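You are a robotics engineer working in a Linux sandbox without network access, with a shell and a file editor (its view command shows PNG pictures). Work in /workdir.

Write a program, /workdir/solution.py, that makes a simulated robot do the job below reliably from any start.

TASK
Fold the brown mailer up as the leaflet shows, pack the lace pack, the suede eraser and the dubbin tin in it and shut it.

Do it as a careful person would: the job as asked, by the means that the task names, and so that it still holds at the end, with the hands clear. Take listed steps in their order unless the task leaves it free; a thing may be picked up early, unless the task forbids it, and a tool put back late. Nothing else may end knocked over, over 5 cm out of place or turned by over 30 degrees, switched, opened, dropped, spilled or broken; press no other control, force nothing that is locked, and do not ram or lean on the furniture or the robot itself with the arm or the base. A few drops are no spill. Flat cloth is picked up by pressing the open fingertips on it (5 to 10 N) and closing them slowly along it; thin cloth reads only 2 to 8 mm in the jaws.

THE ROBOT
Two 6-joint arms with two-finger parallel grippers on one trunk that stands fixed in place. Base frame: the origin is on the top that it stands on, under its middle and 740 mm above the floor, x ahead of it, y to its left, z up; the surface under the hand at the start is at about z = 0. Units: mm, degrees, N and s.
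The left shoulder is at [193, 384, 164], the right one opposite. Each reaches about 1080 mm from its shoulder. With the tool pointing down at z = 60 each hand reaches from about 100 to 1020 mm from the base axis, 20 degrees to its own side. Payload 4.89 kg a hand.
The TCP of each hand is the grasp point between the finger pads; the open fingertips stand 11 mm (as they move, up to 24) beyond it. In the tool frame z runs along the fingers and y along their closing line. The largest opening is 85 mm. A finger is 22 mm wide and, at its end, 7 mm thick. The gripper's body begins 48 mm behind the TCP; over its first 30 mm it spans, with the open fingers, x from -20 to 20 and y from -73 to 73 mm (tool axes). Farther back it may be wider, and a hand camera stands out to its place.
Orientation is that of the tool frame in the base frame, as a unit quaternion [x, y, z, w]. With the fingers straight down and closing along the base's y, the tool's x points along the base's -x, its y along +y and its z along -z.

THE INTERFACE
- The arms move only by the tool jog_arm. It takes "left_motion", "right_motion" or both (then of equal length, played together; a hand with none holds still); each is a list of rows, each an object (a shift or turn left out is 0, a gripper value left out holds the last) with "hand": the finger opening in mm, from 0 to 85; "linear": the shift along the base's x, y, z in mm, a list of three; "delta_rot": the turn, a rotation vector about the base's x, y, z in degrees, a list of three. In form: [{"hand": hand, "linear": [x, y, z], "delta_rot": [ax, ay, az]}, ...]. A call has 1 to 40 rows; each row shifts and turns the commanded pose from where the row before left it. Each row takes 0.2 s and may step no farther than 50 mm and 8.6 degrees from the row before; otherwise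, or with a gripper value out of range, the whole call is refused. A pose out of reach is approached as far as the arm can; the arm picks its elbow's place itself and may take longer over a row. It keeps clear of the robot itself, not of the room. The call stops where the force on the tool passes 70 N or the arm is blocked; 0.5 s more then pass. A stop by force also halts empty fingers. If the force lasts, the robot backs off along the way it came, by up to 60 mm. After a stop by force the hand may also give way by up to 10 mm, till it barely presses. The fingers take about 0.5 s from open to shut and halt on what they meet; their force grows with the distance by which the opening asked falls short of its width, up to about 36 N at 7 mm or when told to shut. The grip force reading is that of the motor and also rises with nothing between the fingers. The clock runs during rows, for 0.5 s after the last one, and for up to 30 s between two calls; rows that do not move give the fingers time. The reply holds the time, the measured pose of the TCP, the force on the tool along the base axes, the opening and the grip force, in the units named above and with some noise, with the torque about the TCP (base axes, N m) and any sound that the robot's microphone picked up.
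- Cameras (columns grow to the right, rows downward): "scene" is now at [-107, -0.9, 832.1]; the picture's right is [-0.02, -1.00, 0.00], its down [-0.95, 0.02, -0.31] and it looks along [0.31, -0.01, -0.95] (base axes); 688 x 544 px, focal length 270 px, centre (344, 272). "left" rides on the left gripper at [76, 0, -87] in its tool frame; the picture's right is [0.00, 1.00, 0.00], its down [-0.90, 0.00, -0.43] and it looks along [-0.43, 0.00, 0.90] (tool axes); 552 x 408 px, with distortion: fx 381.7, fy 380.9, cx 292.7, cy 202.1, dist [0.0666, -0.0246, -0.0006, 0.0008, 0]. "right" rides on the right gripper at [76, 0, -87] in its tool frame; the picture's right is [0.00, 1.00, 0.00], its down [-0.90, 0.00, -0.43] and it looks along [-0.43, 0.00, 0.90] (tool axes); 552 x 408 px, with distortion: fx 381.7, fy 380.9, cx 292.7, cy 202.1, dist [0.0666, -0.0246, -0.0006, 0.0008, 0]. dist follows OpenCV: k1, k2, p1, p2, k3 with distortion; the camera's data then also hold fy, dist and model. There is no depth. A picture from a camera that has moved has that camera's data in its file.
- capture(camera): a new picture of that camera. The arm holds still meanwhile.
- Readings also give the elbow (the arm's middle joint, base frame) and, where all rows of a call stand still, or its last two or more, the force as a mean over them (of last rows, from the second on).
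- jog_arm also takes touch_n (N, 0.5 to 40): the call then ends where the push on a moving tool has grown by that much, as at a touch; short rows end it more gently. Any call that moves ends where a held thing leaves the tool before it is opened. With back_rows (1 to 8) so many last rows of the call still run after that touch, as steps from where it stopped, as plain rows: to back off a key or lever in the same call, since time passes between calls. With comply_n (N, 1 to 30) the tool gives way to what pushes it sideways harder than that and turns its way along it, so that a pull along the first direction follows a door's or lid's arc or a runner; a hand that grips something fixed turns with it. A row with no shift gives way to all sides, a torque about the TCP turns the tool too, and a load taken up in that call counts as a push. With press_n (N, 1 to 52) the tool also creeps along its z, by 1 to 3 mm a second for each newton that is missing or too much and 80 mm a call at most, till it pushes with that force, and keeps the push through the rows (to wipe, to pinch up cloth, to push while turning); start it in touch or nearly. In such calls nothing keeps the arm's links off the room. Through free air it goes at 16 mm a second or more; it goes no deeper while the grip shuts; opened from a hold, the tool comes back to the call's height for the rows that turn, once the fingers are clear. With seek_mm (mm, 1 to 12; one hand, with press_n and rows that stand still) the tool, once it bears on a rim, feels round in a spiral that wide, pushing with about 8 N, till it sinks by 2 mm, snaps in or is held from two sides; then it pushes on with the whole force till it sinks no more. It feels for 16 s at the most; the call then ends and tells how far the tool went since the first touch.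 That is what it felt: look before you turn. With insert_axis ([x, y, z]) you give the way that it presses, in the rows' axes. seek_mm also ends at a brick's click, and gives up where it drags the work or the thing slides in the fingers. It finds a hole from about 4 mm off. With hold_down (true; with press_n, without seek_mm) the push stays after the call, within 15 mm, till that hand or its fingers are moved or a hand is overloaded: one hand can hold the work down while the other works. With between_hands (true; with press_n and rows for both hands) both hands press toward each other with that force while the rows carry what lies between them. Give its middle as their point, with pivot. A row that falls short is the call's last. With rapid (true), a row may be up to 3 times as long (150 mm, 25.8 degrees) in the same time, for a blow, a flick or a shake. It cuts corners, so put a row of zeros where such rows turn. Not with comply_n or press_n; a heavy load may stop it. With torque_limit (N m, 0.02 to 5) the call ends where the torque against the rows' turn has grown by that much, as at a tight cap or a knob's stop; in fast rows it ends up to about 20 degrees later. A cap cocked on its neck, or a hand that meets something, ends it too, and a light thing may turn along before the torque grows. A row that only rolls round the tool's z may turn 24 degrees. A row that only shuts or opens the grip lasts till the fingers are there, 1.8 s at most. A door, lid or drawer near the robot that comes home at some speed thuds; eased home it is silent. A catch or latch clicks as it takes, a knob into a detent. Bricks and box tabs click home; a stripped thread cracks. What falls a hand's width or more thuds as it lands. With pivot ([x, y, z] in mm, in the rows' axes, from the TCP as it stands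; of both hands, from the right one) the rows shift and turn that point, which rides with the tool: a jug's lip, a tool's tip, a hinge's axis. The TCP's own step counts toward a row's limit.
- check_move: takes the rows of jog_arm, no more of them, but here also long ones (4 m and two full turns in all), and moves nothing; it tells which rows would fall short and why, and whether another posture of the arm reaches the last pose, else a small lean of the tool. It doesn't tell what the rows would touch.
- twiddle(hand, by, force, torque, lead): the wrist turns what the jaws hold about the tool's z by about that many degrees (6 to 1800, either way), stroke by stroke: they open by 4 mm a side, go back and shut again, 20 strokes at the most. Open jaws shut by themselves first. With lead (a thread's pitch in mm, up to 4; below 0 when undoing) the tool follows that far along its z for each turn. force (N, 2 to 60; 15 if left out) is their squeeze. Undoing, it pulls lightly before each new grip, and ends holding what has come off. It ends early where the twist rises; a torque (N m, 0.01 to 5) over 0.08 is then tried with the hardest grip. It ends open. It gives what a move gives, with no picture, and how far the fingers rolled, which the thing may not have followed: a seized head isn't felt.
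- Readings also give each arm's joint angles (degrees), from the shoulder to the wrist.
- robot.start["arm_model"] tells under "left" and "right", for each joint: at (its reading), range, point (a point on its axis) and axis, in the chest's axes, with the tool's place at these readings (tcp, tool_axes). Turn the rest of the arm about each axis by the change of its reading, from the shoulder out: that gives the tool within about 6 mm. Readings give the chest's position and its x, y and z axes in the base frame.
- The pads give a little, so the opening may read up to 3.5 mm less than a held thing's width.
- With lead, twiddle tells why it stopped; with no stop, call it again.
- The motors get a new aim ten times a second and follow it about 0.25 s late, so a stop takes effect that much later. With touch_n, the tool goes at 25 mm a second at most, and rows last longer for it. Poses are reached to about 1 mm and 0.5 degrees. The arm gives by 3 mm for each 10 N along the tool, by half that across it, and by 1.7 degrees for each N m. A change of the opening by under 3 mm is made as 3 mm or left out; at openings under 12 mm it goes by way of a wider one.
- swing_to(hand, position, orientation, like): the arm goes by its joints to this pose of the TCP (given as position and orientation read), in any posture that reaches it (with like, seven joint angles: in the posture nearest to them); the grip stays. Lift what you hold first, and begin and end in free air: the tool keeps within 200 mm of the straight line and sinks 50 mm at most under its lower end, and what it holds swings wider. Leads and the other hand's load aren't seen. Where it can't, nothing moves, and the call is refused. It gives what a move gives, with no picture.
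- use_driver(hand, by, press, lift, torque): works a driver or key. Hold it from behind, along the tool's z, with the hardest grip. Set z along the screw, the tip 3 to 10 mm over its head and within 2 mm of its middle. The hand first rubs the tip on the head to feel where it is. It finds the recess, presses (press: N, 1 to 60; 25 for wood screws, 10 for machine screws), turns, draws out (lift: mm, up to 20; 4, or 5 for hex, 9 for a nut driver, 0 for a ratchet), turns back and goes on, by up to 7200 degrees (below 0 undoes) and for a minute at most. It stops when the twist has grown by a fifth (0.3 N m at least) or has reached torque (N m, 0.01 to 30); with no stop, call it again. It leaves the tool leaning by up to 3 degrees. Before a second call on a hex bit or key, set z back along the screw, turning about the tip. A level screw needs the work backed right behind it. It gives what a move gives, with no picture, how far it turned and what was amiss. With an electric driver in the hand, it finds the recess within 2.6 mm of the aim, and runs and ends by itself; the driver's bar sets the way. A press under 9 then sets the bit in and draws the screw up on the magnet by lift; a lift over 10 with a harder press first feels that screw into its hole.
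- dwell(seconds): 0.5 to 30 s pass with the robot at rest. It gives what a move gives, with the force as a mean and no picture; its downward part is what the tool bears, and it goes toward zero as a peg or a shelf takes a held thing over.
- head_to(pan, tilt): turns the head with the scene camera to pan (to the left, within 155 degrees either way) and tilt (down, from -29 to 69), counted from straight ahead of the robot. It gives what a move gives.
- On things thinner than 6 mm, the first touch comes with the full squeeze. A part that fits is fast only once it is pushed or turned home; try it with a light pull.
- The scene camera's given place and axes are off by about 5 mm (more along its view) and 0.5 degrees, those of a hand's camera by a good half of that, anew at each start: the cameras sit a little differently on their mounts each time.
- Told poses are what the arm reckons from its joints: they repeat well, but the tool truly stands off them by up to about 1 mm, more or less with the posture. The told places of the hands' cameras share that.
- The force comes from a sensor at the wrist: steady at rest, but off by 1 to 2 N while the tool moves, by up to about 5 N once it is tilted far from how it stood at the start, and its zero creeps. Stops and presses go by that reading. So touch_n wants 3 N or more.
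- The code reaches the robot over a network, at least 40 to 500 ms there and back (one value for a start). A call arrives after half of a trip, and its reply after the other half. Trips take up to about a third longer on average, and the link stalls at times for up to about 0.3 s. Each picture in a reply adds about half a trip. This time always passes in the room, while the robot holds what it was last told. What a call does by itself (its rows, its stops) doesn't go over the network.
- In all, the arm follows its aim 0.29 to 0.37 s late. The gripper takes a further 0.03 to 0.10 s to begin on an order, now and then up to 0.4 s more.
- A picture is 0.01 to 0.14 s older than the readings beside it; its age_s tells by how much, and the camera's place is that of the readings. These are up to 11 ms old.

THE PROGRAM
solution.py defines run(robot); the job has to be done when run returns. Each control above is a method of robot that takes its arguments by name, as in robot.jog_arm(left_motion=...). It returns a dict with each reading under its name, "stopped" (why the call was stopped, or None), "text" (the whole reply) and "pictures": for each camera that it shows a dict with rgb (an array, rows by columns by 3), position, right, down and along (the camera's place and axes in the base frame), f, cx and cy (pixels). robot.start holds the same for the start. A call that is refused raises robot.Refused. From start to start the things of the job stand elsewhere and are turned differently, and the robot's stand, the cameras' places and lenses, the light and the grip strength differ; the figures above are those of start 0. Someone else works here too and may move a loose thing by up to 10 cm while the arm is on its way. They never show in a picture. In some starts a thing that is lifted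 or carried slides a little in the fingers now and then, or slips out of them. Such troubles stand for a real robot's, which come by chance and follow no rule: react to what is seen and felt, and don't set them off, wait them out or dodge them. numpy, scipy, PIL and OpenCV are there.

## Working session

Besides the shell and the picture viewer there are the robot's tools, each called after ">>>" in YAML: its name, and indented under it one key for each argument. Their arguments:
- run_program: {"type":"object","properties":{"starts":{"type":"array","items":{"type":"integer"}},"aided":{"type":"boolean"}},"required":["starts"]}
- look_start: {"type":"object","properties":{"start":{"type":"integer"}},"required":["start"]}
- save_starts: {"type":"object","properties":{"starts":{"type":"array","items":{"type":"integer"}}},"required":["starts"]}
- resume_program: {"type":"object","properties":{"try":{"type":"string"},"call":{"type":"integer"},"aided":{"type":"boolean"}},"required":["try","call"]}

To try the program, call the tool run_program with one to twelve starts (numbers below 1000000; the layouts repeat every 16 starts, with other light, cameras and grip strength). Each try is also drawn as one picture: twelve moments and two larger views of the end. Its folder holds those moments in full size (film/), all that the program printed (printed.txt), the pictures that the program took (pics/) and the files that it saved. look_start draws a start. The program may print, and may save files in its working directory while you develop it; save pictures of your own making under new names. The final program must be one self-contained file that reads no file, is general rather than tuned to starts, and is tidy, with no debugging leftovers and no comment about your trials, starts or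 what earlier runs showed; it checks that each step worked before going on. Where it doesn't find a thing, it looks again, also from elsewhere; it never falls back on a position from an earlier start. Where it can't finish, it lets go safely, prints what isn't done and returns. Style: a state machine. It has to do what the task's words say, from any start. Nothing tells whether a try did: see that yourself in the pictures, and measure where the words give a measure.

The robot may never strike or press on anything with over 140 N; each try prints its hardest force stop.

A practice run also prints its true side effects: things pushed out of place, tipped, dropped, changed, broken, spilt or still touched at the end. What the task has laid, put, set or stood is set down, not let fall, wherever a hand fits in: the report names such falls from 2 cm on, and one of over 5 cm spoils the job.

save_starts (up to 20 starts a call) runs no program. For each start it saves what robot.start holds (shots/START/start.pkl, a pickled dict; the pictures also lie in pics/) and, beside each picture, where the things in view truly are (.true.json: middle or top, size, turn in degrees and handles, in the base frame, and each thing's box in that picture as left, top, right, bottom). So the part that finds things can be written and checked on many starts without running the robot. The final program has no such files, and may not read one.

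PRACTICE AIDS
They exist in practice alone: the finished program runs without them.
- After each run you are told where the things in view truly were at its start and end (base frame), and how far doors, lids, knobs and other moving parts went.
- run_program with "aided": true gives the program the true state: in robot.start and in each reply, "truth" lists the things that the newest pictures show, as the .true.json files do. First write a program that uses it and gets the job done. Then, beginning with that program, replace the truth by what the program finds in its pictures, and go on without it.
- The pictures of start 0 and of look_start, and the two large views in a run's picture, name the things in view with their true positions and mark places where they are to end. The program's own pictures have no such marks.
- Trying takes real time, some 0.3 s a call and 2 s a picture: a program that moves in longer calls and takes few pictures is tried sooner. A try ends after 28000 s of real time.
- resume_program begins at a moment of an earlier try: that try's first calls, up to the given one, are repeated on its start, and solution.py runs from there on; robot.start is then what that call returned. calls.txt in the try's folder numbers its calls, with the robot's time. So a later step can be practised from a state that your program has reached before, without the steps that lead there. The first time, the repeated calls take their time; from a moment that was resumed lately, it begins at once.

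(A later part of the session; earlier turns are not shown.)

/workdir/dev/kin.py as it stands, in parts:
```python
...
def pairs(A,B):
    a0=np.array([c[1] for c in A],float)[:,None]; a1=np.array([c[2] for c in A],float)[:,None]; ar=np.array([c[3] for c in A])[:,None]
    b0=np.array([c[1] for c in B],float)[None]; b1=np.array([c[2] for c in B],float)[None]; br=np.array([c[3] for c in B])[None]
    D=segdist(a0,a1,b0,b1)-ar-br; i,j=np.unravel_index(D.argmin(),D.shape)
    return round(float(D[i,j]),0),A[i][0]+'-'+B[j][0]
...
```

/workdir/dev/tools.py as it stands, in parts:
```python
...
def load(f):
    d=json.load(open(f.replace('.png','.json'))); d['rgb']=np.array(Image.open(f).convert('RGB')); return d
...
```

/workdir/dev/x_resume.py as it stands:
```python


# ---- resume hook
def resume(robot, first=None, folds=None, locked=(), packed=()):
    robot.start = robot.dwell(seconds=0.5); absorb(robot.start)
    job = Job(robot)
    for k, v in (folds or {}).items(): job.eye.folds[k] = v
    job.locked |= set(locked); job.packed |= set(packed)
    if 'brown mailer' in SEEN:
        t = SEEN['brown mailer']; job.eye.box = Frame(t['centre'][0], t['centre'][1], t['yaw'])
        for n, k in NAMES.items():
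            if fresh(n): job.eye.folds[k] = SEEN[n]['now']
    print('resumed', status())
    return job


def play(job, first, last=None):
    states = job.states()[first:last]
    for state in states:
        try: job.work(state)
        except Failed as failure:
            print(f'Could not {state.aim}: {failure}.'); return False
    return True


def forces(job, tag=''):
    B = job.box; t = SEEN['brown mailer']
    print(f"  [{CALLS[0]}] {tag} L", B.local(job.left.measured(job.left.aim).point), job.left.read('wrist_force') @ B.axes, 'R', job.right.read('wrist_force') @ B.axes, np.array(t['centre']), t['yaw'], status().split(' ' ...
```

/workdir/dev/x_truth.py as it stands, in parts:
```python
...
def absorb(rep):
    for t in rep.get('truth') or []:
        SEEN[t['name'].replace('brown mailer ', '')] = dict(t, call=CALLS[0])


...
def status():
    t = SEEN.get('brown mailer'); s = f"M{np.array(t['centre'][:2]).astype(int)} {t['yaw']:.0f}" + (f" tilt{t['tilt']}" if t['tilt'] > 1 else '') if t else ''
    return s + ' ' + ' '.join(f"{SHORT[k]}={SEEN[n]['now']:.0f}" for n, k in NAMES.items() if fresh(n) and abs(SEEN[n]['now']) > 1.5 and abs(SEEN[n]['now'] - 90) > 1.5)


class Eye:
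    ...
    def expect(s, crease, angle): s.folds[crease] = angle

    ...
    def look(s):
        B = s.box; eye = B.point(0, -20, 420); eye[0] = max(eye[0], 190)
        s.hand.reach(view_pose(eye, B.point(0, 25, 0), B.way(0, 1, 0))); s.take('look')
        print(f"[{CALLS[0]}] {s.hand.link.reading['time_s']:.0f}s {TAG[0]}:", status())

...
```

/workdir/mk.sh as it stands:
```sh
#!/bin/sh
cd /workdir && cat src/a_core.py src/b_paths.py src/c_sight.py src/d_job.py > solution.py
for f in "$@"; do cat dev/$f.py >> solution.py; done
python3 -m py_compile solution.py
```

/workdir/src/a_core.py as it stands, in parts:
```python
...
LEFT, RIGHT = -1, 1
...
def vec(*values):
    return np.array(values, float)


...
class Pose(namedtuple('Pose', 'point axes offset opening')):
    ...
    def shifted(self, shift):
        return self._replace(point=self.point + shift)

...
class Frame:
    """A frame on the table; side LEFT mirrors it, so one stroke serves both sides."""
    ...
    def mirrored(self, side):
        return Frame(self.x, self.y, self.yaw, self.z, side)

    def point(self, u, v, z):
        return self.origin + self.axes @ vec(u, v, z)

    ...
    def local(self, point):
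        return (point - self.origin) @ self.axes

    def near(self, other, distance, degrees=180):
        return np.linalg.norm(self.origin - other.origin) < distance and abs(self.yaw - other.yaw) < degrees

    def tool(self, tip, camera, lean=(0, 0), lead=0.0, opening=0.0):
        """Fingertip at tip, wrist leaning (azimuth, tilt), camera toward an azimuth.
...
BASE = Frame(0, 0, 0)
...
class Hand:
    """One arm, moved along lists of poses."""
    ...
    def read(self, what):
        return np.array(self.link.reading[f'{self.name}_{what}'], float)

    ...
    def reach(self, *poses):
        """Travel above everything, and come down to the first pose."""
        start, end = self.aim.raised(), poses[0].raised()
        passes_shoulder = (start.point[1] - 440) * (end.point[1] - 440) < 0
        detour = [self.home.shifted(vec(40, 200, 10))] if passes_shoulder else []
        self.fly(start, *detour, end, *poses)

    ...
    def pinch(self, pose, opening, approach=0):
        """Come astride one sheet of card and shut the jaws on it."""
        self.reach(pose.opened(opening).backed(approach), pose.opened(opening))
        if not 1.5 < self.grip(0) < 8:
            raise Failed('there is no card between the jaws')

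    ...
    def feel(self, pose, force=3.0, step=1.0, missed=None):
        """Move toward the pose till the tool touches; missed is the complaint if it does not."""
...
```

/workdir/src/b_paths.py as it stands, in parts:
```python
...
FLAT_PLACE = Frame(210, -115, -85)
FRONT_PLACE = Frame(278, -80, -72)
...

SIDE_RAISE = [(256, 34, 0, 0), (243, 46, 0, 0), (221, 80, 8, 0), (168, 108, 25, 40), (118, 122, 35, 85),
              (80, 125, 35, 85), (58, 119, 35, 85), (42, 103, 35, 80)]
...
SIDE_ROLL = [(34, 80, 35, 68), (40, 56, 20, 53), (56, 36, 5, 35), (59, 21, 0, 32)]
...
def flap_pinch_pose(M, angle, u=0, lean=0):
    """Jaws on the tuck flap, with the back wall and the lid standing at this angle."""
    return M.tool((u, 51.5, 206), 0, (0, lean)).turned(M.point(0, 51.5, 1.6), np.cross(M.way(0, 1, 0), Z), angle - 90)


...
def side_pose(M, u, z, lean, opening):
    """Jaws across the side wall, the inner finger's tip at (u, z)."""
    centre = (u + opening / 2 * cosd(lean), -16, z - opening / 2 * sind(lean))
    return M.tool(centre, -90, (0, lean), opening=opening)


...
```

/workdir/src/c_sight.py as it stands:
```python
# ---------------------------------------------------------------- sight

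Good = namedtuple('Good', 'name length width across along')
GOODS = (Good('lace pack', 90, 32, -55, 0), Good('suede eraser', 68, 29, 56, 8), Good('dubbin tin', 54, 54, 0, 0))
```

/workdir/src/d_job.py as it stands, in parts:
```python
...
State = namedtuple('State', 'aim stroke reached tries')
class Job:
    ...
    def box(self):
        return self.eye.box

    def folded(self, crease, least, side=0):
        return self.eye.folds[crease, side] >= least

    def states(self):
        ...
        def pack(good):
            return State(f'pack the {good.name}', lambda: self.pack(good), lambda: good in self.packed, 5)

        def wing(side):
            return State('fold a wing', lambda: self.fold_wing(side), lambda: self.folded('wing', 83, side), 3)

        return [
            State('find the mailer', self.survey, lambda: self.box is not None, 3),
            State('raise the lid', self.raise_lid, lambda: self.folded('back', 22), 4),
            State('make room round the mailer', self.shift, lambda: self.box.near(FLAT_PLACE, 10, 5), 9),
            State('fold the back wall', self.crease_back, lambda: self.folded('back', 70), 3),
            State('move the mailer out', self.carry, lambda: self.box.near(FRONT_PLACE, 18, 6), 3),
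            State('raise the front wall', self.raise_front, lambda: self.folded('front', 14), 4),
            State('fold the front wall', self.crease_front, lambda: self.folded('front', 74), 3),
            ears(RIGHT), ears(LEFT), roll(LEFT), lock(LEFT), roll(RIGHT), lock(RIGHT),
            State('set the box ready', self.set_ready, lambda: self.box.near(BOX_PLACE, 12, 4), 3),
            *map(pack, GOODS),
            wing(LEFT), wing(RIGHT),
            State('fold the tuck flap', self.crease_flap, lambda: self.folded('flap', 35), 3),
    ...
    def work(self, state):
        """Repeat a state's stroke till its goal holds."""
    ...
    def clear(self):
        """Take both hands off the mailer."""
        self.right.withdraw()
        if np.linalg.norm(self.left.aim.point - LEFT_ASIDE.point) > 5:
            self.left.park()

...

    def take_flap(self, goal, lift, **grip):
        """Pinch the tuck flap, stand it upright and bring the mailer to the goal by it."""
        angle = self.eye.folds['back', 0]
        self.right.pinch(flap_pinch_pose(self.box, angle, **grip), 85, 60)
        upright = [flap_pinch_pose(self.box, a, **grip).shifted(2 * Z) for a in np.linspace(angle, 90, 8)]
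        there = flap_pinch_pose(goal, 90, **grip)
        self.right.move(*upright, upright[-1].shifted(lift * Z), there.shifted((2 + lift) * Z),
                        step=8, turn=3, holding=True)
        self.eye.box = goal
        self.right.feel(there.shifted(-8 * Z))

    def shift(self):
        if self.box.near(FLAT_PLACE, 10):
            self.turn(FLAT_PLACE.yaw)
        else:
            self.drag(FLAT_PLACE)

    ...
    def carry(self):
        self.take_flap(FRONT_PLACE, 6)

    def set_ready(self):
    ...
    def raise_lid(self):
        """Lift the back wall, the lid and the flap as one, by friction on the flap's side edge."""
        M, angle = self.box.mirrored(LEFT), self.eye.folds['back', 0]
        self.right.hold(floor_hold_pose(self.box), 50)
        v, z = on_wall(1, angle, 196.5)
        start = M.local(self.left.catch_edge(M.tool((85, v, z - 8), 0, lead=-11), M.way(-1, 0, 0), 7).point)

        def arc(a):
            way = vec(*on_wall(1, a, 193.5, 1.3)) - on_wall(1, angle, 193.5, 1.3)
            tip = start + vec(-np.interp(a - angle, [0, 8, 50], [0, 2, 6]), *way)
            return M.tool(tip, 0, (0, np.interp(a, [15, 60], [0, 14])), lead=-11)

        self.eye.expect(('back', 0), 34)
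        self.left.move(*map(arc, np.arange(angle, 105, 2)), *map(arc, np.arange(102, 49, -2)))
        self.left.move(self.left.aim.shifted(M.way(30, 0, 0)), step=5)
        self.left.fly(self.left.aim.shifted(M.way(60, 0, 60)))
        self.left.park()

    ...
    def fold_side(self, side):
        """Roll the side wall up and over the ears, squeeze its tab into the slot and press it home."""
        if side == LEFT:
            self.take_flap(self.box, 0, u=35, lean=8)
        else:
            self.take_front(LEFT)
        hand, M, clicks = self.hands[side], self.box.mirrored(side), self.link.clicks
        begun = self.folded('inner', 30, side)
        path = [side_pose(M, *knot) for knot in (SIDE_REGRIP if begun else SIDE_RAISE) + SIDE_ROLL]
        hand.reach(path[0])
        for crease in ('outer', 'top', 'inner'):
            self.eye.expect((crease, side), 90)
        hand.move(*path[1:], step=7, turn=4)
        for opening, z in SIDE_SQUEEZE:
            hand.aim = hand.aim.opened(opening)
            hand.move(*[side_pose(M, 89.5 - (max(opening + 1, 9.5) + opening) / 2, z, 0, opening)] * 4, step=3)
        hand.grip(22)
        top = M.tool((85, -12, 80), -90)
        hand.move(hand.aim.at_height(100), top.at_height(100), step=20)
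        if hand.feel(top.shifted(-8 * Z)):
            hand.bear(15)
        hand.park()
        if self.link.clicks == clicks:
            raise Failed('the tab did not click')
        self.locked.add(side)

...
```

View /workdir/tmp/m.png

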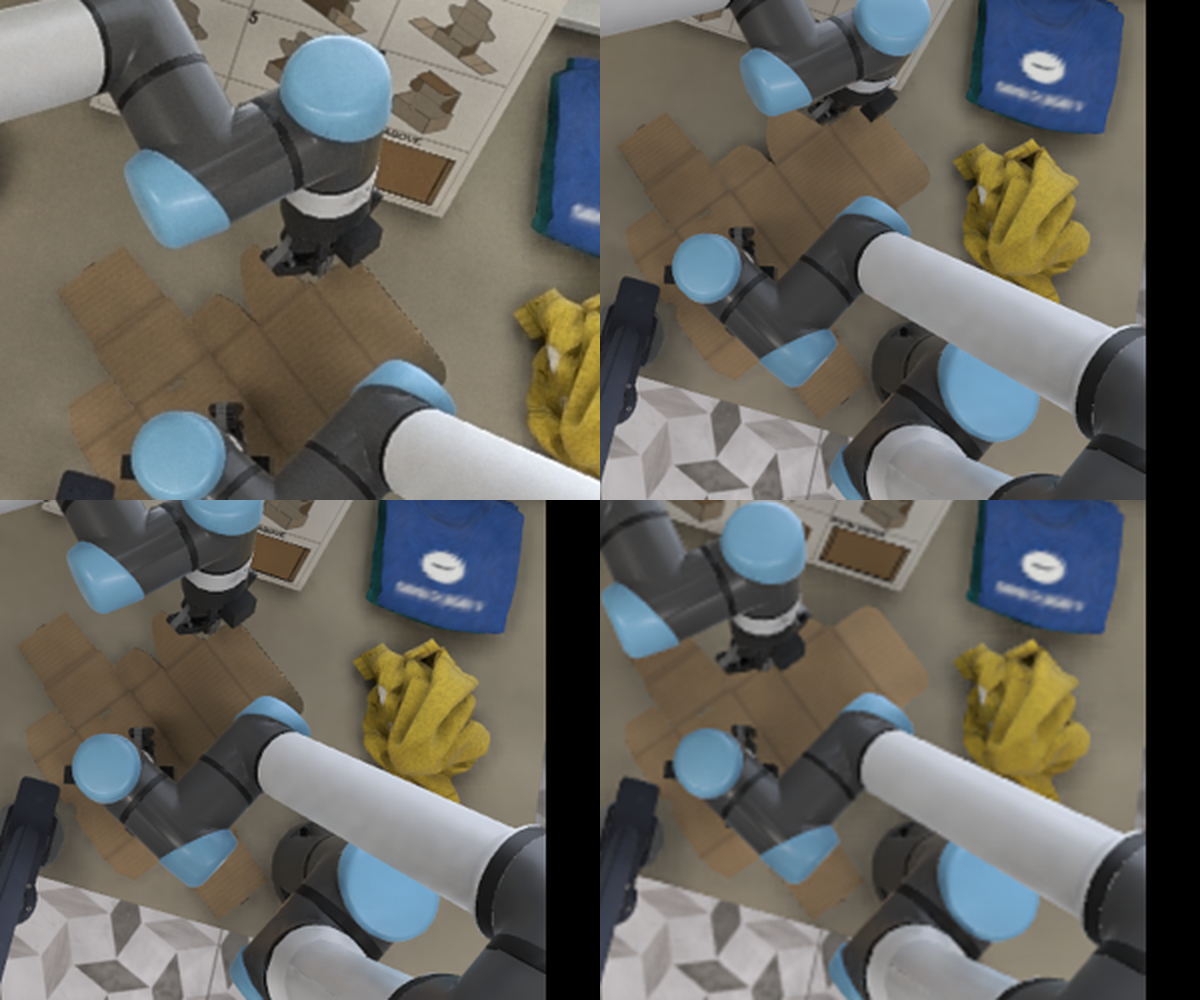

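```bash
cd /workdir; python3 - <<'EOF'
p='src/d_job.py'; s=open(p).read()
s=s.replace("tip = start + vec(-np.interp(a - angle, [0, 8, 50], [0, 2, 6]), *way)","tip = start + vec(np.interp(a - angle, [0, 8, 50, 100], [0, -2, -2.5, -1]), *way)")
s=s.replace("""        self.eye.expect(('back', 0), 34)
        self.left.move(*map(arc, np.arange(angle, 105, 2)), *map(arc, np.arange(102, 49, -2)))
""","""        top = np.interp(self.box.yaw, [-122, -105, -94], [72, 86, 104])
        self.eye.expect(('back', 0), 0.65 * top - 30)
        self.left.move(*map(arc, np.arange(angle, top + 1, 2)), *map(arc, np.arange(top - 2, top / 2 - 3, -2)))
""")
s=s.replace('''by friction on the flap's side edge."""''','''by friction on the flap's side edge.

        The farther the blank is turned to the right, the sooner the flap would meet the holder's wrist."""''')
s=s.replace("""            State('raise the lid', self.raise_lid, lambda: self.folded('back', 22), 4),
            State('make room round the mailer', self.shift, lambda: self.box.near(FLAT_PLACE, 10, 5), 9),
""","""            State('lift the lid off the table', self.raise_lid, lambda: self.folded('back', 11), 4),
            State('make room round the mailer', self.shift, lambda: self.box.near(FLAT_PLACE, 10, 5), 9),
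            State('raise the lid', self.raise_lid, lambda: self.folded('back', 27), 3),
""")
open(p,'w').write(s)
p='src/b_paths.py'; s=open(p).read()
s=s.replace("SIDE_RAISE = [(256, 34, 0, 0), (243, 46, 0, 0),","SIDE_RAISE = [(264, 4, 0, 0), (256, 4, 0, 0), (243, 46, 0, 0),")
open(p,'w').write(s)
EOF
cat > dev/y1.py <<'EOF'


def run(robot):
    job = resume(robot, folds={('outer', LEFT): 25, ('front', 0): 87, ('back', 0): 70})
    print([ (i, s.aim) for i, s in enumerate(job.states())])
    move = Hand.move
    def logged(s, *a, **o):
        move(s, *a, **o)
        if s.name == 'left' and s.aim.point[2] < 150: print(f'  [{CALLS[0]}]', job.box.local(s.aim.point), s.read('opening'), s.read('wrist_force') @ job.box.axes, status())
    Hand.move = logged
    job.attempt = 0
    try: job.fold_side(LEFT)
    except Failed as f: print(f)
    job.clear(); job.eye.look()
EOF
./mk.sh x_truth x_resume y1; grep -n "SIDE_RAISE =" -A2 src/b_paths.py
```

```text
11:SIDE_RAISE = [(264, 4, 0, 0), (256, 4, 0, 0), (243, 46, 0, 0), (221, 80, 8, 0), (168, 108, 25, 40), (118, 122, 35, 85),
12-              (80, 125, 35, 85), (58, 119, 35, 85), (42, 103, 35, 80)]
13-SIDE_REGRIP = [(70, 135, 35, 85), (85, 100, 35, 85)]
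```

```bash
cd /workdir; cat >> dev/x_resume.py <<'EOF'


def peek(job, tag, cams=('left', 'scene')):
    s = set()
    for c in cams:
        rep = job.link.robot.capture(camera=c); CALLS[0] += 1; absorb(rep); s |= set(status().split(' ')[2:])
    print(f'  [{CALLS[0]}] {tag}', status().split(']')[0], sorted(s))
EOF
cat > dev/y1.py <<'EOF'


def run(robot):
    job = self = resume(robot, folds={('outer', LEFT): 25, ('front', 0): 87, ('back', 0): 70})
    peek(job, 'start')
    angle = self.eye.folds['back', 0]; grip = dict(u=35, lean=8)
    self.right.pinch(flap_pinch_pose(self.box, angle, **grip), 85, 60); peek(job, 'pinched', ['scene'])
    upright = [flap_pinch_pose(self.box, a, **grip) for a in np.linspace(angle, 90, 8)]
    self.right.move(*upright, step=8, turn=3, holding=True); peek(job, 'upright', ['scene']); print(self.right.read('wrist_force'))
    hand, M = self.left, self.box.mirrored(LEFT)
    hand.reach(side_pose(M, *SIDE_RAISE[0])); peek(job, 'reach')
    for k in SIDE_RAISE[1:] + SIDE_ROLL:
        hand.move(side_pose(M, *k), step=7, turn=4); peek(job, str(k), ['left'])
EOF
./mk.sh x_truth x_resume y1
```

```text
(no output)
```

>>> resume_program:
  try: "045_start0"
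  call: 181
  aided: true

```text
start 0: the program ran to its end; ended at 486 s after 35 calls; force stops 0; side effects: kit box flap is still touched; kit box left side is still touched; kit box left inner is still touched; picture: runs/048_start0/film.png
truly, at the start (base frame, mm): brown mailer middle [152.0, -126.0, 2.0], turned -92.0 degrees; lace pack middle [188.0, 274.0, 12.0], turned -89.0 degrees; brown mailer inside top [156.0, -126.0, 3.0], turned -92.0 degrees; suede eraser middle [132.0, 271.0, 12.0], turned -84.0 degrees; dubbin tin middle [64.0, 267.0, 13.0], turned -87.0 degrees; mailer leaflet middle [542.0, -4.0, 133.0], turned -85.0 degrees; brown mailer left lid wing middle [332.0, -29.0, 2.0], turned to 0.0 degrees (shut 90.0, open 0.0); brown mailer left back ear middle [244.0, -22.0, 2.0], turned to 0.0 degrees (shut 90.0, open 0.0); orange t-shirt middle [351.0, 300.0, 30.0], its own corners (two of the hem, then the upper outer ends) [[274.0, 321.0, 2.0], [340.0, 271.0, 4.0], [339.0, 214.0, 1.0], [296.0, 389.0, 1.0]], the middle of its top edge [450.0, 275.0, 9.0], 18% lying open; brown mailer tuck flap middle [412.0, -137.0, 2.0], turned to -0.0 degrees (shut 90.0, open 0.0); brown mailer lid middle [329.0, -133.0, 2.0], turned to -0.0 degrees (shut 90.0, open 0.0); brown mailer left inner wall middle [161.0, 81.0, 2.0], turned to 0.0 degrees (shut 90.0, open 0.0); brown mailer left wall top middle [159.0, 41.0, 2.0], turned to 0.0 degrees (shut 90.0, open 0.0); brown mailer left outer wall middle [158.0, 0.0, 2.0], turned to -0.0 degrees (shut 90.0, open 0.0); brown mailer back wall middle [241.0, -129.0, 2.0], turned to -0.0 degrees (shut 90.0, open 0.0); door middle [664.0, 950.0, 259.0], turned to 0.0 degrees (shut 0.0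, open 100.0)
truly, at the end (base frame, mm): brown mailer middle [282.0, -76.0, 2.0], turned -93.0 degrees; lace pack middle [188.0, 274.0, 12.0], turned -89.0 degrees; brown mailer inside top [286.0, -76.0, 3.0], turned -93.0 degrees; suede eraser middle [132.0, 271.0, 12.0], turned -84.0 degrees; dubbin tin middle [64.0, 267.0, 13.0], turned -87.0 degrees; brown mailer left inner wall middle [285.0, -8.0, 42.0], turned to 63.4 degrees (shut 90.0, open 0.0); brown mailer left outer wall middle [286.0, 12.0, 39.0], turned to 90.0 degrees (shut 90.0, open 0.0); brown mailer left front ear middle [255.0, 11.0, 39.0], turned to 89.5 degrees (shut 90.0, open 0.0); brown mailer left wall top middle [286.0, 9.0, 76.0], turned to 94.6 degrees (shut 90.0, open 0.0); brown mailer left back ear middle [318.0, 8.0, 40.0], turned to 89.5 degrees (shut 90.0, open 0.0); brown mailer tuck flap middle [346.0, -79.0, 210.0], turned to 3.1 degrees (shut 90.0, open 0.0); brown mailer front wall middle [228.0, -73.0, 39.0], turned to 85.8 degrees (shut 90.0, open 0.0); brown mailer back wall middle [337.0, -78.0, 40.0], turned to 84.5 degrees (shut 90.0, open 0.0); brown mailer lid middle [343.0, -79.0, 127.0], turned to 1.9 degrees (shut 90.0, open 0.0); brown mailer right lid wing middle [338.0, -183.0, 126.0], turned to 0.0 degrees (shut 90.0, open 0.0); brown mailer right front ear middle [246.0, -161.0, 39.0], turned to 85.5 degrees (shut 90.0, open 0.0)
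truly, parts that move: brown mailer left lid wing turns from 90 (shut) to 0 (open) degrees: 0 at the start, 0 to 0 on the way, -0 at the end; brown mailer left back ear turns from 90 (shut) to 0 (open) degrees: 0 at the start, -29.1 to 90 on the way, 89.5 at the end; brown mailer tuck flap turns from 90 (shut) to 0 (open) degrees: -0 at the start, -0.5 to 3.1 on the way, 3.1 at the end; brown mailer lid turns from 90 (shut) to 0 (open) degrees: -0 at the start, -0.1 to 10.3 on the way, 1.9 at the end; brown mailer left inner wall turns from 90 (shut) to 0 (open) degrees: 0 at the start, 0 to 63.4 on the way, 63.4 at the end; brown mailer left wall top turns from 90 (shut) to 0 (open) degrees: 0 at the start, 0 to 94.7 on the way, 94.6 at the end; brown mailer left outer wall turns from 90 (shut) to 0 (open) degrees: -0 at the start, -0.2 to 90.3 on the way, 90 at the end; brown mailer back wall turns from 90 (shut) to 0 (open) degrees: -0 at the start, -0 to 149.5 on the way, 84.5 at the end
resumed M[295 -76] -93 BW=70 FW=87 LBE=64 LFE=86 RBE=63 RFE=86
  [2] start M[295 -76 ['-93', 'BW=70', 'FW=87', 'LBE=64', 'LFE=86', 'RBE=63', 'RFE=86']
  [5] pinched M[295 -76 ['-93', 'BW=70', 'FW=87', 'LBE=64', 'RBE=63', 'RFE=86']
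  [7] upright M[289 -75 ['-93', 'BW=87', 'FW=86', 'L=2', 'LBE=62', 'LFE=86', 'RBE=63', 'RFE=86']
[1.2 0.8 0.1]
  [10] reach M[289 -75 ['-93', 'L=2', 'LBE=62', 'LFE=86', 'LOW=13']
  [12] (256, 4, 0, 0) M[289 -75 ['-93', 'BW=87', 'L=2', 'LBE=62', 'LFE=86', 'LOW=13']
  [14] (243, 46, 0, 0) M[286 -76 ['-93', 'BW=84', 'L=5', 'LBE=63', 'LFE=86', 'LIW=6', 'LOW=20', 'LWT=7']
  [16] (221, 80, 8, 0) M[282 -76 ['-93', 'BW=80', 'L=8', 'LBE=66', 'LFE=86', 'LIW=10', 'LOW=28', 'LWT=11']
  [18] (168, 108, 25, 40) M[281 -75 ['-93', 'BW=82', 'L=4', 'LBE=81', 'LFE=86', 'LIW=7', 'LOW=54', 'LWT=8', 'RBE=63', 'TF=3']
  [20] (118, 122, 35, 85) M[281 -76 ['-93', 'BW=83', 'FW=86', 'L=4', 'LBE=87', 'LFE=87', 'LIW=5', 'LOW=76', 'LWT=6', 'TF=3']
  [22] (80, 125, 35, 85) M[281 -76 ['-93', 'BW=83', 'FW=86', 'L=3', 'LIW=7', 'LWT=9', 'TF=3']
  [24] (58, 119, 35, 85) M[281 -76 ['-92', 'BW=83', 'FW=86', 'L=3', 'LIW=13', 'LWT=25', 'TF=3']
  [26] (42, 103, 35, 80) M[281 -76 ['-93', 'BW=83', 'FW=86', 'L=3', 'LIW=13', 'LWT=50', 'TF=3']
  [28] (34, 80, 35, 68) M[281 -76 ['-93', 'BW=84', 'FW=86', 'L=3', 'LIW=11', 'LWT=76', 'TF=3']
  [30] (40, 56, 20, 53) M[282 -76 ['-93', 'BW=84', 'FW=86', 'L=3', 'LIW=22', 'LWT=94', 'TF=3']
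  [32] (56, 36, 5, 35) M[282 -76 ['-93', 'BW=84', 'FW=86', 'L=2', 'LIW=53', 'LWT=94', 'TF=3']
  [34] (59, 21, 0, 32) M[282 -76 ['-93', 'BW=84', 'FW=86', 'L=2', 'LIW=63', 'LWT=95', 'TF=3']
```

```bash
cd /workdir; cat runs/048_start0/printed.txt
```

```text
resumed M[295 -76] -93 BW=70 FW=87 LBE=64 LFE=86 RBE=63 RFE=86
  [2] start M[295 -76 ['-93', 'BW=70', 'FW=87', 'LBE=64', 'LFE=86', 'RBE=63', 'RFE=86']
  [5] pinched M[295 -76 ['-93', 'BW=70', 'FW=87', 'LBE=64', 'RBE=63', 'RFE=86']
  [7] upright M[289 -75 ['-93', 'BW=87', 'FW=86', 'L=2', 'LBE=62', 'LFE=86', 'RBE=63', 'RFE=86']
[1.2 0.8 0.1]
  [10] reach M[289 -75 ['-93', 'L=2', 'LBE=62', 'LFE=86', 'LOW=13']
  [12] (256, 4, 0, 0) M[289 -75 ['-93', 'BW=87', 'L=2', 'LBE=62', 'LFE=86', 'LOW=13']
  [14] (243, 46, 0, 0) M[286 -76 ['-93', 'BW=84', 'L=5', 'LBE=63', 'LFE=86', 'LIW=6', 'LOW=20', 'LWT=7']
  [16] (221, 80, 8, 0) M[282 -76 ['-93', 'BW=80', 'L=8', 'LBE=66', 'LFE=86', 'LIW=10', 'LOW=28', 'LWT=11']
  [18] (168, 108, 25, 40) M[281 -75 ['-93', 'BW=82', 'L=4', 'LBE=81', 'LFE=86', 'LIW=7', 'LOW=54', 'LWT=8', 'RBE=63', 'TF=3']
  [20] (118, 122, 35, 85) M[281 -76 ['-93', 'BW=83', 'FW=86', 'L=4', 'LBE=87', 'LFE=87', 'LIW=5', 'LOW=76', 'LWT=6', 'TF=3']
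  [22] (80, 125, 35, 85) M[281 -76 ['-93', 'BW=83', 'FW=86', 'L=3', 'LIW=7', 'LWT=9', 'TF=3']
  [24] (58, 119, 35, 85) M[281 -76 ['-92', 'BW=83', 'FW=86', 'L=3', 'LIW=13', 'LWT=25', 'TF=3']
  [26] (42, 103, 35, 80) M[281 -76 ['-93', 'BW=83', 'FW=86', 'L=3', 'LIW=13', 'LWT=50', 'TF=3']
  [28] (34, 80, 35, 68) M[281 -76 ['-93', 'BW=84', 'FW=86', 'L=3', 'LIW=11', 'LWT=76', 'TF=3']
  [30] (40, 56, 20, 53) M[282 -76 ['-93', 'BW=84', 'FW=86', 'L=3', 'LIW=22', 'LWT=94', 'TF=3']
  [32] (56, 36, 5, 35) M[282 -76 ['-93', 'BW=84', 'FW=86', 'L=2', 'LIW=53', 'LWT=94', 'TF=3']
  [34] (59, 21, 0, 32) M[282 -76 ['-93', 'BW=84', 'FW=86', 'L=2', 'LIW=63', 'LWT=95', 'TF=3']
```

```bash
cd /workdir; python3 - <<'EOF'
p='src/d_job.py'; s=open(p).read()
old=s[s.index("    def take_flap(self"):s.index("    def shift(self)")]
new='''    def take_flap(self, **grip):
        """Pinch the tuck flap with the right hand and stand the back wall upright by it."""
        angle = self.eye.folds['back', 0]
        self.right.pinch(flap_pinch_pose(self.box, angle, **grip), 85, 60)
        self.right.move(*[flap_pinch_pose(self.box, a, **grip) for a in np.linspace(angle, 90, 8)],
                        step=8, turn=3, holding=True)

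'''
s=s.replace(old,new)
s=s.replace("""        self.take_flap(FRONT_PLACE, 6)
""","""        self.take_flap()
        there = flap_pinch_pose(FRONT_PLACE, 90)
        self.right.move(self.right.aim.shifted(8 * Z), there.shifted(8 * Z), step=8, turn=3, holding=True)
        self.eye.box = FRONT_PLACE
        self.right.feel(there.shifted(-8 * Z))
""")
s=s.replace("self.take_flap(self.box, 0, u=35, lean=8)","self.take_flap(u=35, lean=8)")
open(p,'w').write(s)
EOF
cat > dev/y1.py <<'EOF'


def run(robot):
    job = resume(robot, folds={('outer', LEFT): 25, ('front', 0): 87, ('back', 0): 70})
    move = Hand.move
    def logged(s, *a, **o):
        move(s, *a, **o)
        if TAG[0].startswith('lock') and s.aim.point[2] < 30: print(f'  [{CALLS[0]}]', job.box.local(s.aim.point), s.read('opening'), s.read('wrist_force') @ job.box.axes, status())
    Hand.move = logged
    sq = Hand.reach
    def reach(s, *p):
        sq(s, *p)
        if TAG[0].startswith('lock') and s.aim.point[2] < 30: peek(job, 'side', [s.name])
    Hand.reach = reach
    states = job.states()
    for st in states[11:18]:
        try: job.work(st._replace(tries=2))
        except Failed as f: print('FAILED', st.aim, f); break
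EOF
./mk.sh x_truth x_resume y1
```

```text
(no output)
```

>>> resume_program:
  try: "045_start0"
  call: 181
  aided: true

```text
start 0: the program ran to its end; ended at 674 s after 107 calls; force stops 0; side effects: none; picture: runs/049_start0/film.png
truly, at the start (base frame, mm): brown mailer middle [152.0, -126.0, 2.0], turned -92.0 degrees; lace pack middle [188.0, 274.0, 12.0], turned -89.0 degrees; brown mailer inside top [156.0, -126.0, 3.0], turned -92.0 degrees; suede eraser middle [132.0, 271.0, 12.0], turned -84.0 degrees; dubbin tin middle [64.0, 267.0, 13.0], turned -87.0 degrees; mailer leaflet middle [542.0, -4.0, 133.0], turned -85.0 degrees; brown mailer left lid wing middle [332.0, -29.0, 2.0], turned to 0.0 degrees (shut 90.0, open 0.0); brown mailer left back ear middle [244.0, -22.0, 2.0], turned to 0.0 degrees (shut 90.0, open 0.0); orange t-shirt middle [351.0, 300.0, 30.0], its own corners (two of the hem, then the upper outer ends) [[274.0, 321.0, 2.0], [340.0, 271.0, 4.0], [339.0, 214.0, 1.0], [296.0, 389.0, 1.0]], the middle of its top edge [450.0, 275.0, 9.0], 18% lying open; brown mailer tuck flap middle [412.0, -137.0, 2.0], turned to -0.0 degrees (shut 90.0, open 0.0); brown mailer lid middle [329.0, -133.0, 2.0], turned to -0.0 degrees (shut 90.0, open 0.0); brown mailer left inner wall middle [161.0, 81.0, 2.0], turned to 0.0 degrees (shut 90.0, open 0.0); brown mailer left wall top middle [159.0, 41.0, 2.0], turned to 0.0 degrees (shut 90.0, open 0.0); brown mailer left outer wall middle [158.0, 0.0, 2.0], turned to -0.0 degrees (shut 90.0, open 0.0); brown mailer back wall middle [241.0, -129.0, 2.0], turned to -0.0 degrees (shut 90.0, open 0.0); door middle [664.0, 950.0, 259.0], turned to 0.0 degrees (shut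 0.0, open 100.0)
truly, at the end (base frame, mm): brown mailer middle [315.0, -21.0, 2.0], turned -82.0 degrees; lace pack middle [188.0, 274.0, 12.0], turned -89.0 degrees; brown mailer inside top [319.0, -20.0, 3.0], turned -82.0 degrees; suede eraser middle [132.0, 271.0, 12.0], turned -84.0 degrees; dubbin tin middle [64.0, 267.0, 13.0], turned -87.0 degrees; brown mailer tuck flap middle [370.0, -13.0, 210.0], turned to 0.2 degrees (shut 90.0, open 0.0); brown mailer lid middle [368.0, -13.0, 126.0], turned to -1.0 degrees (shut 90.0, open 0.0); brown mailer left lid wing middle [353.0, 90.0, 125.0], turned to -0.0 degrees (shut 90.0, open 0.0); brown mailer right lid wing middle [382.0, -117.0, 125.0], turned to 0.0 degrees (shut 90.0, open 0.0); brown mailer left wall top middle [303.0, 64.0, 77.0], turned to 87.0 degrees (shut 90.0, open 0.0); brown mailer right wall top middle [327.0, -105.0, 77.0], turned to 90.4 degrees (shut 90.0, open 0.0); brown mailer back wall middle [366.0, -14.0, 39.0], turned to 89.5 degrees (shut 90.0, open 0.0); brown mailer front wall middle [264.0, -28.0, 39.0], turned to 89.9 degrees (shut 90.0, open 0.0); brown mailer left inner wall middle [303.0, 60.0, 40.0], turned to 92.5 degrees (shut 90.0, open 0.0); brown mailer right inner wall middle [326.0, -101.0, 40.0], turned to 89.0 degrees (shut 90.0, open 0.0); brown mailer left outer wall middle [302.0, 67.0, 39.0], turned to 89.6 degrees (shut 90.0, open 0.0)
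truly, parts that move: brown mailer left lid wing turns from 90 (shut) to 0 (open) degrees: 0 at the start, 0 to 0 on the way, -0 at the end; brown mailer left back ear turns from 90 (shut) to 0 (open) degrees: 0 at the start, 0 to 90 on the way, 89.4 at the end; brown mailer tuck flap turns from 90 (shut) to 0 (open) degrees: -0 at the start, -0.9 to 3.4 on the way, 0.2 at the end; brown mailer lid turns from 90 (shut) to 0 (open) degrees: -0 at the start, -1 to 3.3 on the way, -1 at the end; brown mailer left inner wall turns from 90 (shut) to 0 (open) degrees: 0 at the start, 0 to 109.8 on the way, 92.5 at the end; brown mailer left wall top turns from 90 (shut) to 0 (open) degrees: 0 at the start, 0 to 93.3 on the way, 87 at the end; brown mailer left outer wall turns from 90 (shut) to 0 (open) degrees: -0 at the start, -0 to 90.3 on the way, 89.6 at the end; brown mailer back wall turns from 90 (shut) to 0 (open) degrees: -0 at the start, -0 to 89.5 on the way, 89.5 at the end
86 L=2 TF=3 LWT=93 LIW=64
  [8] [-76.5 -16.   21. ] 24.8 [-2.4 -0.7  0.4] M[282 -76] -93 BW=84 FW=86 L=2 TF=3 LIW=76
  [9] [-79.5 -16.   21. ] 20.4 [-1.  -0.4 -0.2] M[282 -76] -93 BW=84 FW=86 L=2 TF=3 LWT=81 LIW=88
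  [10] [-82. -16.  21.] 15.5 [-1.5 -1.1  3. ] M[282 -76] -93 BW=84 FW=86 L=2 TF=3 LWT=73 LIW=101
  [11] [-83.5 -16.   21. ] 11.8 [-1.4 -1.5  3. ] M[282 -76] -93 BW=84 FW=86 L=2 TF=3 LWT=70 LIW=108
  [12] [-84. -16.  20.] 11.5 [-1.9 -1.9  5.5] M[282 -76] -93 BW=84 FW=86 L=2 TF=3 LWT=70 LIW=108
  [13] [-84.5 -16.   18.5] 10.4 [-1.9 -2.5  8. ] M[282 -76] -93 BW=84 FW=86 L=2 TF=3 LWT=69 LIW=110
  [14] [-84.7 -16.   17. ] 9.2 [-1.6 -3.2  9.9] M[282 -76] -93 BW=84 FW=86 L=2 TF=3 LWT=78 LIW=102
  [15] ['heard: click']
  [15] [-84.7 -16.   15.5] 9.2 [-2.  -3.1 12.1] M[282 -76] -93 BW=86 FW=88 TF=3 LWT=80 LIW=100
[28] 517s lock an inner wall: M[289 -75] -93 BW=88
[42] 551s start an outer wall: M[292   6] -84 BW=88 LWT=87 LIW=92
  [47] [264. -16.   4.] 0.0 [-0.   1.5  0.5] M[293   6] -84 BW=88 LWT=87 LIW=92 ROW=13
  [48] side M[293   6 ['', '-84', '6]', 'BW=88', 'LIW=92', 'LWT=87', 'ROW=13']
  [50] [ 75. -16.  21.] 30.7 [-1.2  1.   1.5] M[293   6] -84 BW=88 LWT=87 LIW=92 RWT=99 RIW=60
  [51] [ 76.5 -16.   21. ] 26.6 [0.4 1.5 0.3] M[293   6] -84 BW=88 LWT=87 LIW=92 RWT=98 RIW=64
  [52] [ 79.5 -16.   21. ] 21.8 [-1.5 -0.   0.6] M[293   6] -84 BW=88 LWT=87 LIW=92 RWT=84 RIW=83
  [53] stop: stopped in row 4 (right hand): the held thing left the tool; the commanded pose is now the
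  [54] [ 82. -16.  21.] 14.1 [ 1.2  1.5 -0.3] M[293   7] -84 BW=88 LWT=87 LIW=92 RWT=80 RIW=99
  [55] ['heard: click']
  [55] [ 83.5 -16.   21. ] 10.7 [ 1.1  1.8 -0.3] M[293   7] -84 LWT=87 LIW=92 RWT=80 RIW=99
  [56] [ 84. -16.  20.] 10.7 [0.3 1.4 0.7] M[293   7] -84 LWT=87 LIW=92 RWT=80 RIW=99
  [57] [ 84.5 -16.   18.5] 9.2 [0.4 1.2 0.3] M[293   7] -84 LWT=87 LIW=92 RWT=82 RIW=99
  [58] [ 84.7 -16.   17. ] 9.2 [0.2 0.9 0.6] M[293   7] -84 LWT=87 LIW=92 RWT=83 RIW=98
  [59] [ 84.7 -16.   15.5] 9.2 [ 0.3 -0.6  6.6] M[293   7] -84 LWT=87 LIW=92 RWT=83 RIW=98
[73] 619s lock an inner wall: M[293   7] -84 LWT=87 LIW=92
[84] 641s set the box ready: M[315 -21] -82 LWT=87 LIW=92
pack the lace pack: the right arm cannot reach [188. 274. 120.]
[95] 658s pack the lace pack: M[315 -21] -82 LWT=87 LIW=92
pack the lace pack: the right arm cannot reach [188. 274. 120.]
[106] 673s pack the lace pack: M[315 -21] -82 LWT=87 LIW=92
FAILED pack the lace pack the right arm cannot reach [188. 274. 120.]
```

```bash
cd /workdir; cat runs/049_start0/printed.txt
```

```text
resumed M[295 -76] -93 BW=70 FW=87 LBE=64 LFE=86 RBE=63 RFE=86
  [4] [-264.  -16.    4.] 0.0 [-0.1 -0.6  0.3] M[293 -75] -93 L=2 LBE=61 LFE=86 LOW=10
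  [5] side M[293 -75 ['-93', 'L=2', 'LBE=61', 'LFE=86', 'LOW=10']
  [7] [-75. -16.  21.] 32.6 [-0.1  0.2  2.7] M[281 -75] -93 BW=84 FW=86 L=2 TF=3 LWT=93 LIW=64
  [8] [-76.5 -16.   21. ] 24.8 [-2.4 -0.7  0.4] M[282 -76] -93 BW=84 FW=86 L=2 TF=3 LIW=76
  [9] [-79.5 -16.   21. ] 20.4 [-1.  -0.4 -0.2] M[282 -76] -93 BW=84 FW=86 L=2 TF=3 LWT=81 LIW=88
  [10] [-82. -16.  21.] 15.5 [-1.5 -1.1  3. ] M[282 -76] -93 BW=84 FW=86 L=2 TF=3 LWT=73 LIW=101
  [11] [-83.5 -16.   21. ] 11.8 [-1.4 -1.5  3. ] M[282 -76] -93 BW=84 FW=86 L=2 TF=3 LWT=70 LIW=108
  [12] [-84. -16.  20.] 11.5 [-1.9 -1.9  5.5] M[282 -76] -93 BW=84 FW=86 L=2 TF=3 LWT=70 LIW=108
  [13] [-84.5 -16.   18.5] 10.4 [-1.9 -2.5  8. ] M[282 -76] -93 BW=84 FW=86 L=2 TF=3 LWT=69 LIW=110
  [14] [-84.7 -16.   17. ] 9.2 [-1.6 -3.2  9.9] M[282 -76] -93 BW=84 FW=86 L=2 TF=3 LWT=78 LIW=102
  [15] ['heard: click']
  [15] [-84.7 -16.   15.5] 9.2 [-2.  -3.1 12.1] M[282 -76] -93 BW=86 FW=88 TF=3 LWT=80 LIW=100
[28] 517s lock an inner wall: M[289 -75] -93 BW=88
[42] 551s start an outer wall: M[292   6] -84 BW=88 LWT=87 LIW=92
  [47] [264. -16.   4.] 0.0 [-0.   1.5  0.5] M[293   6] -84 BW=88 LWT=87 LIW=92 ROW=13
  [48] side M[293   6 ['', '-84', '6]', 'BW=88', 'LIW=92', 'LWT=87', 'ROW=13']
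  [50] [ 75. -16.  21.] 30.7 [-1.2  1.   1.5] M[293   6] -84 BW=88 LWT=87 LIW=92 RWT=99 RIW=60
  [51] [ 76.5 -16.   21. ] 26.6 [0.4 1.5 0.3] M[293   6] -84 BW=88 LWT=87 LIW=92 RWT=98 RIW=64
  [52] [ 79.5 -16.   21. ] 21.8 [-1.5 -0.   0.6] M[293   6] -84 BW=88 LWT=87 LIW=92 RWT=84 RIW=83
  [53] stop: stopped in row 4 (right hand): the held thing left the tool; the commanded pose is now the
  [54] [ 82. -16.  21.] 14.1 [ 1.2  1.5 -0.3] M[293   7] -84 BW=88 LWT=87 LIW=92 RWT=80 RIW=99
  [55] ['heard: click']
  [55] [ 83.5 -16.   21. ] 10.7 [ 1.1  1.8 -0.3] M[293   7] -84 LWT=87 LIW=92 RWT=80 RIW=99
  [56] [ 84. -16.  20.] 10.7 [0.3 1.4 0.7] M[293   7] -84 LWT=87 LIW=92 RWT=80 RIW=99
  [57] [ 84.5 -16.   18.5] 9.2 [0.4 1.2 0.3] M[293   7] -84 LWT=87 LIW=92 RWT=82 RIW=99
  [58] [ 84.7 -16.   17. ] 9.2 [0.2 0.9 0.6] M[293   7] -84 LWT=87 LIW=92 RWT=83 RIW=98
  [59] [ 84.7 -16.   15.5] 9.2 [ 0.3 -0.6  6.6] M[293   7] -84 LWT=87 LIW=92 RWT=83 RIW=98
[73] 619s lock an inner wall: M[293   7] -84 LWT=87 LIW=92
[84] 641s set the box ready: M[315 -21] -82 LWT=87 LIW=92
pack the lace pack: the right arm cannot reach [188. 274. 120.]
[95] 658s pack the lace pack: M[315 -21] -82 LWT=87 LIW=92
pack the lace pack: the right arm cannot reach [188. 274. 120.]
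[106] 673s pack the lace pack: M[315 -21] -82 LWT=87 LIW=92
FAILED pack the lace pack the right arm cannot reach [188. 274. 120.]
```

```bash
cd /workdir; ls shots/0 shots/0/pics; cat > dev/t19.py <<'EOF'
from chk import *
import json,glob,pickle
IT={}
for k in range(16):
    d={}
    for f in glob.glob(f'/workdir/shots/{k}/pics/*.true.json')+glob.glob(f'/workdir/shots/{k}/*.true.json'):
        j=json.load(open(f)); j=j if isinstance(j,list) else j.get('things',j)
        for t in j:
            if t['name'] in('lace pack','suede eraser','dubbin tin'): d[t['name']]=(t['centre'][0],t['centre'][1],t['yaw'])
    IT[k]=d
if __name__=='__main__':
    for k in IT: print(k,IT[k])
    for pos in ((200,770,320),(100,900,320),(-100,850,350),(0,950,300),(350,850,320),(500,700,320),(600,500,320)):
        L=BASE.tool(pos,180); l=kin.arm('left',L.tcp,L.axes,0)
        P=Frame(188,274,-89).tool((0,0,120),0,opening=85)
        print(pos,l[0].round(),kin.pairs(kin.arm('right',P.tcp,P.axes,85)[1],l[1]))
EOF
cd dev; python3 t19.py
```

```text
shots/0:
pics
start.pkl

shots/0/pics:
000_left.json
000_left.png
000_left.true.json
000_right.json
000_right.png
000_right.true.json
000_scene.json
000_scene.png
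000_scene.true.json
0 {'lace pack': (188.0, 274.0, -89.0), 'suede eraser': (132.0, 271.0, -84.0), 'dubbin tin': (64.0, 267.0, -87.0)}
1 {'lace pack': (190.0, 260.0, -84.0), 'suede eraser': (135.0, 253.0, -79.0), 'dubbin tin': (67.0, 243.0, -82.0)}
2 {'lace pack': (188.0, 237.0, -96.0), 'suede eraser': (132.0, 241.0, -91.0), 'dubbin tin': (65.0, 246.0, -94.0)}
3 {'lace pack': (153.0, 246.0, -101.0), 'suede eraser': (98.0, 255.0, -96.0), 'dubbin tin': (31.0, 265.0, -99.0)}
4 {'lace pack': (193.0, 256.0, -91.0), 'suede eraser': (137.0, 255.0, -86.0), 'dubbin tin': (69.0, 255.0, -89.0)}
5 {'lace pack': (188.0, 251.0, -84.0), 'suede eraser': (133.0, 243.0, -79.0), 'dubbin tin': (65.0, 233.0, -82.0)}
6 {'lace pack': (173.0, 254.0, -86.0), 'suede eraser': (117.0, 248.0, -81.0), 'dubbin tin': (50.0, 241.0, -84.0)}
7 {'lace pack': (161.0, 284.0, -90.0), 'suede eraser': (105.0, 282.0, -85.0), 'dubbin tin': (37.0, 280.0, -88.0)}
8 {'lace pack': (148.0, 282.0, -91.0), 'suede eraser': (92.0, 280.0, -86.0), 'dubbin tin': (24.0, 279.0, -89.0)}
9 {'lace pack': (159.0, 259.0, -78.0), 'suede eraser': (105.0, 246.0, -73.0), 'dubbin tin': (39.0, 229.0, -76.0)}
10 {'lace pack': (164.0, 253.0, -97.0), 'suede eraser': (109.0, 258.0, -92.0), 'dubbin tin': (41.0, 264.0, -95.0)}
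11 {'lace pack': (156.0, 244.0, -106.0), 'suede eraser': (102.0, 258.0, -101.0), 'dubbin tin': (36.0, 274.0, -104.0)}
12 {'lace pack': (164.0, 280.0, -87.0), 'suede eraser': (108.0, 275.0, -82.0), 'dubbin tin': (40.0, 268.0, -85.0)}
13 {'lace pack': (195.0, 245.0, -86.0), 'suede eraser': (139.0, 240.0, -81.0), 'dubbin tin': (72.0, 233.0, -84.0)}
14 {'lace pack': (189.0, 243.0, -92.0), 'suede eraser': (133.0, 243.0, -87.0), 'dubbin tin': (65.0, 243.0, -90.0)}
15 {'lace pack': (183.0, 271.0, -88.0), 'suede eraser': (127.0, 267.0, -83.0), 'dubbin tin': (59.0, 262.0, -86.0)}
(200, 770, 320) [-89. -19. 106.  87.  90. -89.] (-29.0, 'w3-ua')
(100, 900, 320) [-101.   -4.   94.   90.   90. -101.] (61.0, 'lamp-ua')
(-100, 850, 350) [-127.   -7.   93.   86.   90. -127.] (86.0, 'link-sh')
(0, 950, 300) [-111.    3.   90.   93.   90. -111.] (81.0, 'lamp-ua0')
(350, 850, 320) [-71.   1.  89.  90.  90. -71.] (-6.0, 'lamp-ua')
(500, 700, 320) [-47.   2.  89.  90.  90. -47.] (-42.0, 'lamp-ua')
(600, 500, 320) [-23.   5.  85.  90.  90. -23.] (-68.0, 'link-ua0')
```

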